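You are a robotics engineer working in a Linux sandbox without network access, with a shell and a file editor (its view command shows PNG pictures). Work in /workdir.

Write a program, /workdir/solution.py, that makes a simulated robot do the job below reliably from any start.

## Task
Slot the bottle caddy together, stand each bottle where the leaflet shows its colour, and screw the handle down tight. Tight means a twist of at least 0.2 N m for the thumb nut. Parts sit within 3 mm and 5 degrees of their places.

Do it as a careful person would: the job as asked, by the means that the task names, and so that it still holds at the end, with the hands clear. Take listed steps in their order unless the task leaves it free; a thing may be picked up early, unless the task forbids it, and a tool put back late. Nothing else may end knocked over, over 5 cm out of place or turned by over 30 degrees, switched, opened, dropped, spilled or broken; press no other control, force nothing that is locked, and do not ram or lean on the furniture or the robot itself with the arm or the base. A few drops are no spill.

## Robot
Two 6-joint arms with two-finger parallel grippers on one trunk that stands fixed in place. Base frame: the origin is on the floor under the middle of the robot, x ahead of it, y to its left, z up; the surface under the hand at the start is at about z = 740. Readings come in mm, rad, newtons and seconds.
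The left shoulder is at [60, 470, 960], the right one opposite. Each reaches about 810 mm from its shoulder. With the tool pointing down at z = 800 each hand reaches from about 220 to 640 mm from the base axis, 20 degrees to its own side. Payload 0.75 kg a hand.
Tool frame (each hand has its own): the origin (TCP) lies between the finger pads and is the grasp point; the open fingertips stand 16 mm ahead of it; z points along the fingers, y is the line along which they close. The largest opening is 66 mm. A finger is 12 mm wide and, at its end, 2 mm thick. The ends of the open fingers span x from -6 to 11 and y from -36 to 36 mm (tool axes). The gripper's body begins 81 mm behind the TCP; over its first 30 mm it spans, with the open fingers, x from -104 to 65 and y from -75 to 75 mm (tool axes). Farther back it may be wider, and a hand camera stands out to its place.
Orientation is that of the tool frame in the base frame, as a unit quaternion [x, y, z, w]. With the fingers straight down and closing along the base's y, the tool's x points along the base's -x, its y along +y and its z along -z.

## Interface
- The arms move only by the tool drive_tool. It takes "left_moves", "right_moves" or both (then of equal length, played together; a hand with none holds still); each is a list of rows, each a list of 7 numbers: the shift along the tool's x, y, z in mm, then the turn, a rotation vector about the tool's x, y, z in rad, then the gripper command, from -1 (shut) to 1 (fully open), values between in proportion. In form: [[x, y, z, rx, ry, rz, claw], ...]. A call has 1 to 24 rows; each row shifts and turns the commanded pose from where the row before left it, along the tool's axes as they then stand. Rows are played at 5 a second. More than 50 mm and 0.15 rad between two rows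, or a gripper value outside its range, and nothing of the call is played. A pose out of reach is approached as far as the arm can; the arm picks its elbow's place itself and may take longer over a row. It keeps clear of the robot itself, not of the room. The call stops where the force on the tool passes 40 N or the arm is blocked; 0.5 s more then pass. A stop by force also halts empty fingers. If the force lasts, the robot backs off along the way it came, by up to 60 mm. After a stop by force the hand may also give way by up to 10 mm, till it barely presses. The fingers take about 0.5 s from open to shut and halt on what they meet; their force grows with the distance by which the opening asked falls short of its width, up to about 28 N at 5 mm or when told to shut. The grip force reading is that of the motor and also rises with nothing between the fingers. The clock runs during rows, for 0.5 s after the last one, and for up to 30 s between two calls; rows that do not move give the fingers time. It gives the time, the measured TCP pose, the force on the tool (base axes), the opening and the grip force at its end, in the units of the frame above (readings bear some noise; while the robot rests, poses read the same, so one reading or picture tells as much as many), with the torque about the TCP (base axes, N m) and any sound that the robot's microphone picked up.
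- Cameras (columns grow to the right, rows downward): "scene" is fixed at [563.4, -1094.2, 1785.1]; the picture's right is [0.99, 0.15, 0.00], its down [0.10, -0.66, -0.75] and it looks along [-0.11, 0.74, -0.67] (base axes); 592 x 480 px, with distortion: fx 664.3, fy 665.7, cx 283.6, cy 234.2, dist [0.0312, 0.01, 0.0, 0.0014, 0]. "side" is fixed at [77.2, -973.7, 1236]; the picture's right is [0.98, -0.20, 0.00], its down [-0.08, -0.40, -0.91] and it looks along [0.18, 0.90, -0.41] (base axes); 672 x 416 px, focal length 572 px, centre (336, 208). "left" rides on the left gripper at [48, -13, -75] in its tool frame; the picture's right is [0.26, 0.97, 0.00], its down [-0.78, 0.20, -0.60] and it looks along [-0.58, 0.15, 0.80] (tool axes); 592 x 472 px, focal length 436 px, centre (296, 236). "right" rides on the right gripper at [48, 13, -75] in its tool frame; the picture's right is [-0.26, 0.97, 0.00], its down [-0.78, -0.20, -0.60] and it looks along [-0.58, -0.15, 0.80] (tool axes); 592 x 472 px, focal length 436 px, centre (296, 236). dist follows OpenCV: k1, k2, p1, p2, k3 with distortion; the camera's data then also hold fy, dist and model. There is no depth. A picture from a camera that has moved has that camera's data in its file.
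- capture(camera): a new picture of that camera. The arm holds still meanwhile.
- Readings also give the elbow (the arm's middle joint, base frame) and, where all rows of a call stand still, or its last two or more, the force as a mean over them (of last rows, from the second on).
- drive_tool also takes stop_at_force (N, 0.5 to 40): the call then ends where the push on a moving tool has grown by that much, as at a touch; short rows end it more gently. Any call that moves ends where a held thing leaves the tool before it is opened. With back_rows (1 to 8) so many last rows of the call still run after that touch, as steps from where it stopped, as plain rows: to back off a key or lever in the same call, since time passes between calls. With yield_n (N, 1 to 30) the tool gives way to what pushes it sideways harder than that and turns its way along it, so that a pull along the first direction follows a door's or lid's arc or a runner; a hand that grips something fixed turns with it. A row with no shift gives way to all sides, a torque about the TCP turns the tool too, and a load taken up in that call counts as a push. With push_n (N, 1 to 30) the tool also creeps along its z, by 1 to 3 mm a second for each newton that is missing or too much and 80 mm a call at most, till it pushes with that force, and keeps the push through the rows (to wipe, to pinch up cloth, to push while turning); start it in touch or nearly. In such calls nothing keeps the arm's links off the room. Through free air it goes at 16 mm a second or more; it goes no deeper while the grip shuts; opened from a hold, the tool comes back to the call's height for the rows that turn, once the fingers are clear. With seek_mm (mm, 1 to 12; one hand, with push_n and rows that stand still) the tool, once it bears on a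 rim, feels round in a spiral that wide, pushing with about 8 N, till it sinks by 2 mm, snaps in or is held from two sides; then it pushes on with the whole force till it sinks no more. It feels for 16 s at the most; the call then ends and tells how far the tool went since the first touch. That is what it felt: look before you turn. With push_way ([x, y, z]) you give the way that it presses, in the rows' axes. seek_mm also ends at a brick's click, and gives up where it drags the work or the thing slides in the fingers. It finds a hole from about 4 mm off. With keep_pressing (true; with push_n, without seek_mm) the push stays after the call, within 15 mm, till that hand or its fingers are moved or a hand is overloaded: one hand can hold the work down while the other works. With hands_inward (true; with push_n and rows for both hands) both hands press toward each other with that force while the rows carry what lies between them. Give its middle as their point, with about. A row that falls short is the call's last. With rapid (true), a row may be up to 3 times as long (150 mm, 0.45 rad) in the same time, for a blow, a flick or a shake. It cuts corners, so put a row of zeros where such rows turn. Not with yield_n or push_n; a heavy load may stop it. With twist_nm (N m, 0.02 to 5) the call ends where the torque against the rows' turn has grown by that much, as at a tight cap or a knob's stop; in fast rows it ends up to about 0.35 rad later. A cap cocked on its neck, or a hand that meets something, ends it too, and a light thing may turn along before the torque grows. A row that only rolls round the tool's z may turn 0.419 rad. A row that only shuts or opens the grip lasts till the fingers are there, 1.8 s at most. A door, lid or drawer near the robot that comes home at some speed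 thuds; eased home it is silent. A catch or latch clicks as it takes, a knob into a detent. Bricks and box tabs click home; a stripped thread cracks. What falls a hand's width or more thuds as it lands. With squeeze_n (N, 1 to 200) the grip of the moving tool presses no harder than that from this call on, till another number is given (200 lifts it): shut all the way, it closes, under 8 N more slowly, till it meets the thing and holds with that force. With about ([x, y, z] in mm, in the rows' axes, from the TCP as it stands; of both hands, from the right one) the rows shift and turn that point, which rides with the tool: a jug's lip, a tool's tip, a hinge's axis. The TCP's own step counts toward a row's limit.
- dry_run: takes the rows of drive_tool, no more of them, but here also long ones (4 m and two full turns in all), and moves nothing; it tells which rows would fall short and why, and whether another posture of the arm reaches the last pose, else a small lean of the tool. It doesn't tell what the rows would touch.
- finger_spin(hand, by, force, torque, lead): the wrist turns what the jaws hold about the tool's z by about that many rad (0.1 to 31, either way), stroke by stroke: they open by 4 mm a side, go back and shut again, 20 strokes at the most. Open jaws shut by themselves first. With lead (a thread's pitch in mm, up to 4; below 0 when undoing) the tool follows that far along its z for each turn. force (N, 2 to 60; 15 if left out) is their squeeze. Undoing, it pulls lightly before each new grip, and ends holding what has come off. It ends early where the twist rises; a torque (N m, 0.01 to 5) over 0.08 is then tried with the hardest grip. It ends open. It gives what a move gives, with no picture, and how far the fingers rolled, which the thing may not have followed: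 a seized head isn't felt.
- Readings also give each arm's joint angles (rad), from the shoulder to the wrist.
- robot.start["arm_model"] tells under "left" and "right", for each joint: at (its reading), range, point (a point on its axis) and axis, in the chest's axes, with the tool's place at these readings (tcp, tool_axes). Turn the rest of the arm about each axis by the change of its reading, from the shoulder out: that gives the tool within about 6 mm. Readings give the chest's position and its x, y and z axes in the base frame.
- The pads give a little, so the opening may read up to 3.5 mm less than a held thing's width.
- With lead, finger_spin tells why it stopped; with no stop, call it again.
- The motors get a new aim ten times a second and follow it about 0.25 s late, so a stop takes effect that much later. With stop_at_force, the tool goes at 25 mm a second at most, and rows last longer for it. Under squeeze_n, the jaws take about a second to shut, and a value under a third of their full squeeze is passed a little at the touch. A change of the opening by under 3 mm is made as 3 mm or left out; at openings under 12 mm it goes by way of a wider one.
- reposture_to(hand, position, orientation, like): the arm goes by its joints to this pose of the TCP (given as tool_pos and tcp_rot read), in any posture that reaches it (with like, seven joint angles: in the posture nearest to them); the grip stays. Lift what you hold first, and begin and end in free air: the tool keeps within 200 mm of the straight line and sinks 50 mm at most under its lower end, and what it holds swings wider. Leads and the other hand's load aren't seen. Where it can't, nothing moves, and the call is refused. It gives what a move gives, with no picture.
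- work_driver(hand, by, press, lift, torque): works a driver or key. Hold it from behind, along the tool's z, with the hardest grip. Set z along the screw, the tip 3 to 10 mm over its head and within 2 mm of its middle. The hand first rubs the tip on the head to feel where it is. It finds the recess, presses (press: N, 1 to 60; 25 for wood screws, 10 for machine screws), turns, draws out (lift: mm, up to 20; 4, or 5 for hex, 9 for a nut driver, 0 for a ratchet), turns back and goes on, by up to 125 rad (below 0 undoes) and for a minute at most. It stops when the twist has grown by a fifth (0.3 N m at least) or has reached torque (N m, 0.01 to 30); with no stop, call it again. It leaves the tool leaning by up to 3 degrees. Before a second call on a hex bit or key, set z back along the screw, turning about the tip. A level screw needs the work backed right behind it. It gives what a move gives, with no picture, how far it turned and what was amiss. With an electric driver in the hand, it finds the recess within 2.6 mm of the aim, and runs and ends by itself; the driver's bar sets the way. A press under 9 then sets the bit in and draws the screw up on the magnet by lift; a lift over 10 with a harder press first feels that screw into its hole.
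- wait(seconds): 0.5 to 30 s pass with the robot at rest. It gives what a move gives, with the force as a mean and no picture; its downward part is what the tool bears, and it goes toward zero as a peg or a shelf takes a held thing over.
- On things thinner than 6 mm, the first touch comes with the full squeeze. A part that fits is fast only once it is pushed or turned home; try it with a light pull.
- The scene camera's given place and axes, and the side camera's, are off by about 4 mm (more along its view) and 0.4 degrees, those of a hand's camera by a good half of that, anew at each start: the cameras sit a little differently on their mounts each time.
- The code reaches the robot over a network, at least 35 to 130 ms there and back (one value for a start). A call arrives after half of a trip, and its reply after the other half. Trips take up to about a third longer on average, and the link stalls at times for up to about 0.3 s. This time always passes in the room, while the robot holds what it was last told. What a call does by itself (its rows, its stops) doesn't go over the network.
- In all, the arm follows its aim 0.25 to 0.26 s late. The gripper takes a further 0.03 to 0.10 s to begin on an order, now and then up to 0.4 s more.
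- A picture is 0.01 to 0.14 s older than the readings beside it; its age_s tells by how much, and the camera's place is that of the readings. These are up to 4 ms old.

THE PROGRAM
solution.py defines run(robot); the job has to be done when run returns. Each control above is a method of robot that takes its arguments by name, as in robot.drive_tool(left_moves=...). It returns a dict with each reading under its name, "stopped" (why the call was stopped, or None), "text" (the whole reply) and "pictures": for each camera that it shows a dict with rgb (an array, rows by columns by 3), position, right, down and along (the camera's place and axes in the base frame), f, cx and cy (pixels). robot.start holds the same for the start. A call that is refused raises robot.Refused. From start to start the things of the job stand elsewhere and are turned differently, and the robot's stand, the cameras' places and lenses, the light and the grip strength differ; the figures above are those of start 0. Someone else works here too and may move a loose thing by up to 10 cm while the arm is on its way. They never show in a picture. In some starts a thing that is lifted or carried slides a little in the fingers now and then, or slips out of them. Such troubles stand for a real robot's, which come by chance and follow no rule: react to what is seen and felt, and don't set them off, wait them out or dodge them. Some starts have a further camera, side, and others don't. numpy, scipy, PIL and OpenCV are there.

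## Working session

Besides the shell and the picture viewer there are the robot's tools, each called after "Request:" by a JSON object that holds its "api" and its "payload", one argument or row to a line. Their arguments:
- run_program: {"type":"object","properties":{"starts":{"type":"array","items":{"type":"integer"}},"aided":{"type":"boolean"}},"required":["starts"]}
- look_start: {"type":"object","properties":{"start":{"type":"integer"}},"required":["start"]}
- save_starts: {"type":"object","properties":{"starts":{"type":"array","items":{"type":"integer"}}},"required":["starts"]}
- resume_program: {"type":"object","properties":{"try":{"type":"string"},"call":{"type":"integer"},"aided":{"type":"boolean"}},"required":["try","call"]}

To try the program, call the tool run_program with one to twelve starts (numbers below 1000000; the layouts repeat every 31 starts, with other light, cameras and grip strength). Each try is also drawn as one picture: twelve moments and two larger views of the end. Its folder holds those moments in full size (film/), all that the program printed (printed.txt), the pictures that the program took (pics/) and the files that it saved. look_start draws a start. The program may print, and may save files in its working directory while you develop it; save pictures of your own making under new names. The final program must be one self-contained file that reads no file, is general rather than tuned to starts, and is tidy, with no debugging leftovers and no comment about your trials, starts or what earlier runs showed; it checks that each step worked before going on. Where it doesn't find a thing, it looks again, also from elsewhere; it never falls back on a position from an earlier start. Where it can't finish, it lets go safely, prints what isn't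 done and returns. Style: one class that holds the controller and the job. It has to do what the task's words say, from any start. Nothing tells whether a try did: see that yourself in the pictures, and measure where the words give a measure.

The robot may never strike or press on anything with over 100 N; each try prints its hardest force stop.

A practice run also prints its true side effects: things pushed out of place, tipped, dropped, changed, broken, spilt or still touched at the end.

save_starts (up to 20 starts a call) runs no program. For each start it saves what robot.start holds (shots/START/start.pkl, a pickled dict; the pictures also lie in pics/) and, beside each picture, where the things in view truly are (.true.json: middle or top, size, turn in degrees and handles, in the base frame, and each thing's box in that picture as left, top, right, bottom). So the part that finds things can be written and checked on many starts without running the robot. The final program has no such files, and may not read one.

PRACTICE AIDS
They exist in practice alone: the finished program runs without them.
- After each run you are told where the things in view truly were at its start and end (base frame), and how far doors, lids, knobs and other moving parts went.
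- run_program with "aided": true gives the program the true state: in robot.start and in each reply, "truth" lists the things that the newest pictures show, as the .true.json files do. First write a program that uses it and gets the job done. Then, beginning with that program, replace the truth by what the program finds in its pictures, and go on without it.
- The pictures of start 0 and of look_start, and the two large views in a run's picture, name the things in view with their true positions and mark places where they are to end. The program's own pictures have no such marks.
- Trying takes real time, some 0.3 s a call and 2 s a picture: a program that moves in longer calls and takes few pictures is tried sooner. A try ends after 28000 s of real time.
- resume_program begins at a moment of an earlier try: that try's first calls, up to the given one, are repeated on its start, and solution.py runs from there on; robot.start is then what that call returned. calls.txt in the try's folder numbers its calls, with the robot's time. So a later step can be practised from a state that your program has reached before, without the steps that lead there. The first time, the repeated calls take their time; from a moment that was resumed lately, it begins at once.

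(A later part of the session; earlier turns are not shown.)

```bash
cd /workdir; cat src/e_looking.py src/f_motion.py
```

```text
    # ------------------------------------------------------------ looking

    def blank_view(self, hand, q):
        picture = self.robot.start["pictures"][hand]
        view = SimpleNamespace(hand=hand, q=q, size=picture["rgb"].shape[:2], focal=picture["f"],
                               centre=np.array([picture["cx"], picture["cy"]]) - 0.5, width=self.width(hand))
        view.mask = finger_mask(view, self.arms[hand].eye, view.width)
        view.parts = self.parts(OTHER[hand])
        return view

    def snap(self, hand):
        arm = self.arms[hand]
        picture = self.robot.capture(camera=hand)["pictures"][hand]
        view = self.blank_view(hand, inverse(shoulder(hand), self.camera_reading(picture) @ inv(arm.mount)))
        develop(view, picture["rgb"])
        tint(view, arm.cast)
        return view

    def camera(self, view):
        return self.tool(view.hand, view.q) @ self.arms[view.hand].eye

    def scenery(self, view, but=()):
        """All that may hide something in a view: shapes, their poses and a margin for each."""
        return ([(shape, at, 3.0) for shape, at in view.parts] + [(shape_of("room"), np.eye(4), 0.0)]
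                + [(thing.shape, self.where(thing), 0.0) for thing in self.known() if thing not in but])

    def compare(self, view, thing, extra=0.0, shape=None):
        """Matches a thing where the filter expects it, give or take extra, and leaves its estimate as it is."""
        self.drift_to(view.hand, view.q)
        if thing.parent == OTHER[view.hand]:
            self.drift_to(thing.parent, self.joints(thing.parent))
        at, sway, camera = self.where(thing), self.sway(thing), self.sway(view.hand, view.q)
        if thing.parent == view.hand:
            at, sway = self.tool(view.hand, view.q) @ thing.local, camera.copy()
            sway[:, thing.slot:thing.slot + 6] = adjoint(at)
        slot, back = self.arms[view.hand].slot, inv(self.camera(view))
        camera[:, slot + 12:slot + 18] = adjoint(self.camera(view))
        gain = inv(adjoint(at)) @ (sway - camera)
        but = [other for other in self.things if other is thing or (shape and other.parent is thing)]
        blockers = [(other, back @ place, margin) for other, place, margin in self.scenery(view, but)]
        result = match(view, shape or thing.shape, back @ at, gain @ self.covariance @ gain.T + extra, blockers, self.rng)
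        if result:
            result.gain, result.extra = gain, extra
            if thing.kind in BOTTLES and thing.parent in HANDS:
                result.noise += swing(0.05 if thing.parent == view.hand else 0.005)
        return result

    def see_fingers(self, view):
        """Finds how the camera really sits on the hand from the edges of both fingers."""
        arm = self.arms[view.hand]
        points = np.vstack([finger_shape(side).marks + [0, side * view.width / 2, 0] for side in (-1, 1)])
        ways = np.vstack([finger_shape(side).mark_ways for side in (-1, 1)])

        def sampler(at):
            inside = (np.abs(project(view, carry(at, points)) - view.centre) < view.centre - 6).all(1)
            return points[inside], unit(np.cross(ways, points - inv(at)[:3, 3]))[inside]
        gain = np.zeros((6, len(self.covariance)))
        gain[:, arm.slot + 12:arm.slot + 18] = -adjoint(arm.eye)
        result = match(view, finger_shape(1), inv(arm.eye), gain @ self.covariance @ gain.T, [], self.rng, sampler)
        if result and result.fit > 0.55:
            result.gain, result.noise = gain, np.diag(np.square([0.6, 0.2, 0.4, 0.003, 0.003, 0.003]))
            self.absorb(result)
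            view.mask = finger_mask(view, arm.eye, view.width)

    def play(self, thing):
        """The covariance by which a thing may shift unseen."""
        if thing.parent in HANDS:
            gain = adjoint(inv(thing.local))
            return gain @ GRIPPED @ gain.T
        return SLOTTED if thing.parent and thing.kind not in ROUND else upright(thing.kind, 3, 0.03)

    def study(self, view, thing):
        """Updates the filter with a thing's match in a view, and tells whether it was seen."""
        best, least = self.compare(view, thing), 0.42
        if best is None:
            return False
        for scale in (1, 3):
            if best.count > 40 and best.fit < (0.75 if thing.parent in HANDS else 0.55):
                wider = self.compare(view, thing, scale ** 2 * self.play(thing))
                if wider and wider.count > 40 and wider.merit > best.merit + 0.15 * best.fit + 0.02 * scale:
                    best, least = wider, 0.46 + 0.02 * scale
        if best.fit < least or best.colour < 0.3:
            thing.misses += best.count > 40
            return False
        self.loosen(thing, best.extra)
        thing.misses = 0
        for _ in range(4):
            self.absorb(best)
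            best = norm(best.step * IN_MM) > 2.5 and self.compare(view, thing)
            if not best or best.fit < 0.42:
                break
        return True

    def look(self, hand):
        """Takes a picture, learns from all that it shows, and gives the things that were seen."""
        view = self.snap(hand)
        things = sorted(self.known(*HANDLING, "stand"), key=lambda thing: (thing.parent != hand, -thing.shape.radius))
        view.seen = [thing for thing in things if self.study(view, thing)]
        return view

    def find(self, thing, views):
        """Searches some views for a thing that stands anywhere on the table."""
        riders = [(other.shape, other.local) for other in self.things if other.parent is thing is self.stand]
        shape = joined([*riders, (thing.shape, np.eye(4))]) if riders else None
        thing.lost, options, matches = True, [], []
        for view in views:
            camera = self.camera(view)
            rest = unclaimed(view, camera, self.scenery(view))
            options += [(score, view, at) for score, at in guesses(rest, camera, shape or thing.shape, self.rng)]
        spread, others = upright(thing.kind, min(20, 0.2 * thing.shape.radius), 0.15), self.obstacles()
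        for _, view, at in sorted(options, key=lambda option: -option[0])[:12]:
            self.anchor(thing, None, at, spread)
            result = self.compare(view, thing, shape=shape)
            if (result and result.fit > 0.45 and result.colour > 0.45 and result.count > 0.25 * len(thing.shape.points)
                    and clearance([(thing.shape, at @ step_pose(result.step))], others, 0) > -6):
                matches.append((result.merit + 0.05 * np.log(result.count), result, view, at))
        for _, result, first, at in sorted(matches, key=lambda found: -found[0])[:3]:
            self.anchor(thing, None, at, spread)
            self.absorb(result)
            if sum(self.vote(view, thing, shape) for view in (first, *views)) > 0:
                return True
        thing.lost = True
        return False

    def vote(self, view, thing, shape):
        """1 if a view shows a newly found thing, which it then places better; -1 if it should and doesn't."""
        result = self.compare(view, thing, shape=shape)
        if not result or result.count < max(40, 0.15 * len(thing.shape.points)):
            return 0
        if result.fit < 0.42 or result.colour < 0.3:
            return -1
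        self.absorb(result)
        return 1

    def read_leaflet(self, views):
        for view in views:
            found = self.leaflet.lost and leaflet_dots(view, self.camera(view))
            if found:
                self.anchor(self.leaflet, None, found[0], 0)
                self.cells = found[1]

    def interpret(self, views):
        """Checks what is known against the views of a survey, and searches them for what is not."""
        for kind in ("frame", "leaflet", "stand", *BOARDS, *reversed(BOTTLES), "handle", "nut"):
            if kind == "leaflet":
                self.read_leaflet(views)
                continue
            for thing in self.known(kind):
                thing.misses = 0
                if not any([self.study(view, thing) for view in views]) and thing.misses and thing.parent is None:
                    thing.lost = True
            for thing in self.things:
                if thing.kind == kind and thing.lost and kind not in BOARDS:
                    self.find(thing, views)

    def survey(self):
        """Looks over the whole table with both hands, and again from other places while something is missing."""
        views = []
        for outlooks in OUTLOOKS:
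            for hand in sorted(HANDS, key=lambda hand: -self.tool(hand)[0, 3]):
                self.rest(OTHER[hand])
                for x, y, z, yaw, lean in outlooks:
                    self.travel(hand, pose(x, SIDE[hand] * y, z) @ pointing(SIDE[hand] * yaw * DEG, lean * DEG))
                    views.append(self.snap(hand))
                if self.table is None:
                    self.calibrate(hand, [view for view in views if view.hand == hand])
            self.interpret(views)
            if len(self.known()) == len(self.things):
                self.table = self.table if self.table is not None else self.table_outline(views)
                return
        raise RuntimeError("can't find: " + ", ".join(thing.kind for thing in self.things if thing.lost))

    def calibrate(self, hand, views):
        arm = self.arms[hand]
        arm.cast = table_cast(views).astype(np.float32)
        for view in views:
            tint(view, arm.cast)
            self.see_fingers(view)

    def table_outline(self, views):
        """The half planes of the area that is surely table."""
        feet = [carry(self.where(thing), thing.shape.corners[thing.shape.corners[:, 2] < 12]) for thing in self.known()]
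        return ConvexHull(np.vstack(feet)[:, :2]).equations

    # ------------------------------------------------------------ moving

    def drive(self, hand, aims, **options):
        """Plays commanded poses as rows, and tells whether all of them were played."""
        arm, rows = self.arms[hand], []
        for aim in aims:
            step = step_between(arm.aim, aim)
            for left in range(int(max(norm(step[:3]) / 49, norm(step[3:]) / 0.147)) + 1, 0, -1):
                step = step_between(arm.aim, aim) / left
                step = np.r_[step[:3].round(1), step[3:].round(4)]
                arm.aim = arm.aim @ step_pose(step)
                rows.append([*step.tolist(), arm.claw])
        for first in range(0, len(rows), 24):
            self.reading = self.robot.drive_tool(**{f"{hand}_moves": rows[first:first + 24]}, **options)
            if self.reading["stopped"] or "out of reach" in self.reading["text"]:
                self.take_over(hand)
                return False
        return True

    def load(self, hand):
        return HANDLING[self.arms[hand].held.kind].weight if self.arms[hand].held else 0.0

    def take_over(self, hand):
        """Goes on from where the arm is, after a call that left its commanded pose in doubt."""
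        arm = self.arms[hand]
        arm.goal, arm.way, arm.synced = self.joints(hand), np.zeros(6), False
        arm.aim = forward(shoulder(hand), arm.goal)

    def synchronise(self, hand):
        """Makes the commanded pose known again, by sending the arm to where it is."""
        arm, q = self.arms[hand], self.joints(hand)
        aim = forward(shoulder(hand), q - arm.lag + lead(q, 0, load=self.load(hand)))
        self.reading = self.robot.reposture_to(
            hand=hand, position=aim[:3, 3].tolist(), orientation=Rotation.from_matrix(aim[:3, :3]).as_quat().tolist(),
            like=list(self.reading[f"{hand}_joint angles"]))
        arm.aim, arm.goal, arm.way, arm.synced = aim, q, np.zeros(6), True

    def follow(self, hand, path, push=None, **options):
        """Leads an arm along true joint angles, allowing for its sag and its joints' friction.

        With push, the force that the tool is to exert, the move is taken to be in contact.
        """
        arm, aims = self.arms[hand], []
        arm.came_from = self.joints(hand)
        for q in path:
            q = q - self.error(hand, q)
            arm.way, arm.goal = np.clip(arm.way + (q - arm.goal) / 0.003, -1, 1), q
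            ahead = lead(q, arm.way, np.zeros(3) if push is None else push, self.load(hand))
            aims.append(forward(shoulder(hand), q + ahead + arm.way * arm.stick - arm.lag))
        done = self.drive(hand, aims + aims[-1:], **options)
        if done and push is None:
            self.trim(hand)
        return done

    def trim(self, hand):
        """Learns the sag and the friction of the joints that were being pulled along when an arm came to rest."""
        arm, q = self.arms[hand], self.joints(hand)
        pulled = (np.abs(arm.way) > 0.9) & (((q - arm.came_from) * arm.way > 0.003) | ((arm.goal - q) * arm.way > 0))
        change = (q - arm.goal) * pulled * (0.45 if np.abs(q - arm.came_from).max() < 0.4 else 0.2)
        arm.lag = np.clip(arm.lag + 0.6 * change, -0.04, 0.04)
        arm.stick = np.clip(arm.stick - 0.4 * change * arm.way, -0.008, 0.012)
        arm.goal = q

    def move(self, hand, targets, step=15.0, push=None, **options):
        """Takes the tool along straight lines to a pose or through several, by about step in each row."""
        arm = self.arms[hand]
        poses = [self.tool(hand, arm.goal), *np.reshape(targets, (-1, 4, 4))]
        marks = np.cumsum([0, *(stride(*pair) + 1e-6 for pair in zip(poses, poses[1:]))])
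        parts = np.interp(eased(marks[-1] / step) * marks[-1], marks, range(len(poses))).clip(0, len(poses) - 1.000001)
        path = [blend(*poses[int(part):int(part) + 2], part % 1) for part in parts]
        return self.follow(hand, [inverse(arm.root, tool) for tool in path], push, **options)

    def set_claw(self, hand, width):
        arm, claw = self.arms[hand], 2 * width / OPENING - 1
        if arm.claw != claw:
            arm.claw = claw
            self.drive(hand, [arm.aim] * 2)

    def obstacles(self, but=()):
        return [(shape_of("room"), np.eye(4), 0)] + [(thing.shape, self.where(thing), 0) for thing in self.known()
                                                     if thing.parent not in HANDS and thing not in but]

    def room(self, hand, q, obstacles, enough, width=None):
        """The clearance, up to enough, at true joint angles of an arm with its load, or empty at some width.

        The robot keeps clear of its own body by the angles that it reads.
        """
        arm = self.arms[hand]
        parts, as_read = (arm_parts(hand, root, angles, width or self.width(hand))[1:]
                          for root, angles in ((arm.root, q), (shoulder(hand), q - arm.offset)))
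        if arm.held and not width:
            parts.append((arm.held.shape, parts[-1][1] @ arm.held.local))
        return clearance(parts, obstacles, clearance(as_read, [(shape_of("room"), np.eye(4), 12)], enough))

    def waypoints(self, hand, start, goal):
        """Postures above the direct way and nearer to the shoulder, through which a route may lead."""
        arm, nodes = self.arms[hand], []
        for part in (0, 0.33, 0.67, 1):
            tool = forward(arm.root, start + part * (goal - start))
            if arm.held and arm.held.kind in BOTTLES:
                tool[:3, :3] = (pose(yaw=heading(tool @ arm.held.local)) @ inv(arm.held.local))[:3, :3]
            inward = unit((arm.root - tool)[:2, 3])
            for rise, back in product((0, 45, 100, 170, 260), (0, 40, 100, 190)):
                nodes.append(inverse(arm.root, pose(*back * inward, rise) @ tool))
        return [q for q in nodes if slack(q) > 0.03]

    def route(self, hand, goal):
        """Postures between which straight moves of the joints lead to the goal, clear of all things."""
        arm = self.arms[hand]
        start = self.true_joints(hand, arm.goal)
        obstacles = [(shape_of("table"), np.eye(4), 230 if self.table is None else 0), *self.obstacles(),
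                     *((shape, at, 18) for shape, at in self.parts(OTHER[hand]))]
        ends = [(forward(arm.root, q)[:3, 3], self.room(hand, q, obstacles, 30)) for q in (start, goal)]
        bottle = arm.held and arm.held.kind in BOTTLES
        slant = bottle and max(tilt(forward(arm.root, q) @ arm.held.local) for q in (start, goal)) + 12 * DEG
        far = max(LOADED_REACH, *(outreach(arm.root, forward(arm.root, q)) for q in (start, goal))) + 5

        def clear(q):
            tool = forward(arm.root, q)
            if bottle and (tilt(tool @ arm.held.local) > slant or outreach(arm.root, tool) > far):
                return False
            need = min(22, *(gap - 3 + 0.1 * norm(tool[:3, 3] - place) for place, gap in ends))
            return self.room(hand, q, obstacles, need) >= need

        def passable(first, second):
            count = int(self.span(hand, first, second) / 14) + 2
            return all(clear(first + (second - first) * k / count) for k in self.rng.permutation(count - 1) + 1)
        if ends[1][1] < 0 or slack(goal) < -0.05:
            return None
        if passable(start, goal):
            return [start, goal]
        nodes = [start, goal, *filter(clear, self.waypoints(hand, start, goal))]
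        costs = np.array([[norm((first - second) * [5, 5, 4, 2, 2, 1]) + 1 for first in nodes] for second in nodes])
        checked = set()
        while len(checked) < 400:
            before, path = dijkstra(costs, indices=1, return_predecessors=True)[1], [0]
            while path[-1] not in (1, -9999):
                path.append(before[path[-1]])
            if path[-1] != 1:
                break
            for edge in set(zip(path, path[1:])) - checked:
                checked.add(edge)
                if not passable(nodes[edge[0]], nodes[edge[1]]):
                    costs[edge] = costs[edge[::-1]] = np.inf
                    break
            else:
                return [nodes[index] for index in path]
        return None

    def span(self, hand, first, second):
        """About how far the hand goes between two postures, its turn included."""
        tools = [forward(self.arms[hand].root, first + part * (second - first)) for part in (0, 0.5, 1)]
        return stride(*tools[:2]) + stride(*tools[1:])

    def try_travel(self, hand, target):
        """Takes the tool to a pose through free air, and tells whether there is a way."""
        arm = self.arms[hand]
        if not arm.synced:
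            self.synchronise(hand)
        path = self.route(hand, inverse(arm.root, target)) or []
        for first, second in zip(path, path[1:]):
            parts = eased(self.span(hand, first, second) / (28 if arm.held else 42))
            if not self.follow(hand, [first + part * (second - first) for part in parts]):
                raise RuntimeError(f"the {hand} arm was stopped on its way")
        return bool(path)

    def travel(self, hand, target):
        if not self.try_travel(hand, target):
            raise RuntimeError(f"the {hand} arm finds no clear way")

    def rest(self, hand):
        target = pose(250, 450 * SIDE[hand], 1100) @ pointing(0)
        if norm(step_between(self.tool(hand), target) * IN_MM) > 40:
            self.travel(hand, target)

    def vantages(self, hand, sights, beside=(), distances=(240, 320, 400)):
        """Tool poses from which a camera learns most about things at given poses, the best first."""
        arm, view, options = self.arms[hand], self.blank_view(hand, None), []
        view.parts += beside
        obstacles = [(shape_of("table"), np.eye(4), 20), *self.obstacles(), *((shape, at, 18) for shape, at in view.parts)]
        sights = [(thing.shape, at, self.scenery(view, [thing])) for thing, at in sights]
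        target = carry(sights[0][1], sights[0][0].middle)
        for yaw, lean, away in product(range(0, 360, 15), (-20, 0, 20, 40), distances):
            tool = pointing(yaw * DEG, lean * DEG)
            eye = tool @ arm.eye
            tool[:3, 3] = target - away * (eye[:3, 2] - 0.15 * eye[:3, 1]) - eye[:3, 3]
            q, back = inverse(arm.root, tool), inv(tool @ arm.eye)
            if slack(q) > 0.15 and self.room(hand, q, obstacles, 30) >= 30:
                doubt = 0.1 * awkwardness(q)
                for shape, at, scenery in sights:
                    blockers = [(other, back @ place, margin) for other, place, margin in scenery]
                    gain = in_picture(view, *edge_samples(view, shape, back @ at, blockers), back @ at)[2] / IN_MM
                    doubt += np.trace(inv(0.03 * gain.T @ gain + np.eye(6) / 9))
                options.append((doubt, tool))
        return [tool for _, tool in sorted(options, key=lambda option: option[0])]

    def face(self, hand, sights, **options):
        """Takes a free hand to where it sees some things well, and tells whether there is such a place."""
        self.set_claw(hand, OPENING)
        return any(self.try_travel(hand, tool) for tool in self.vantages(hand, sights, **options)[:4])
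```

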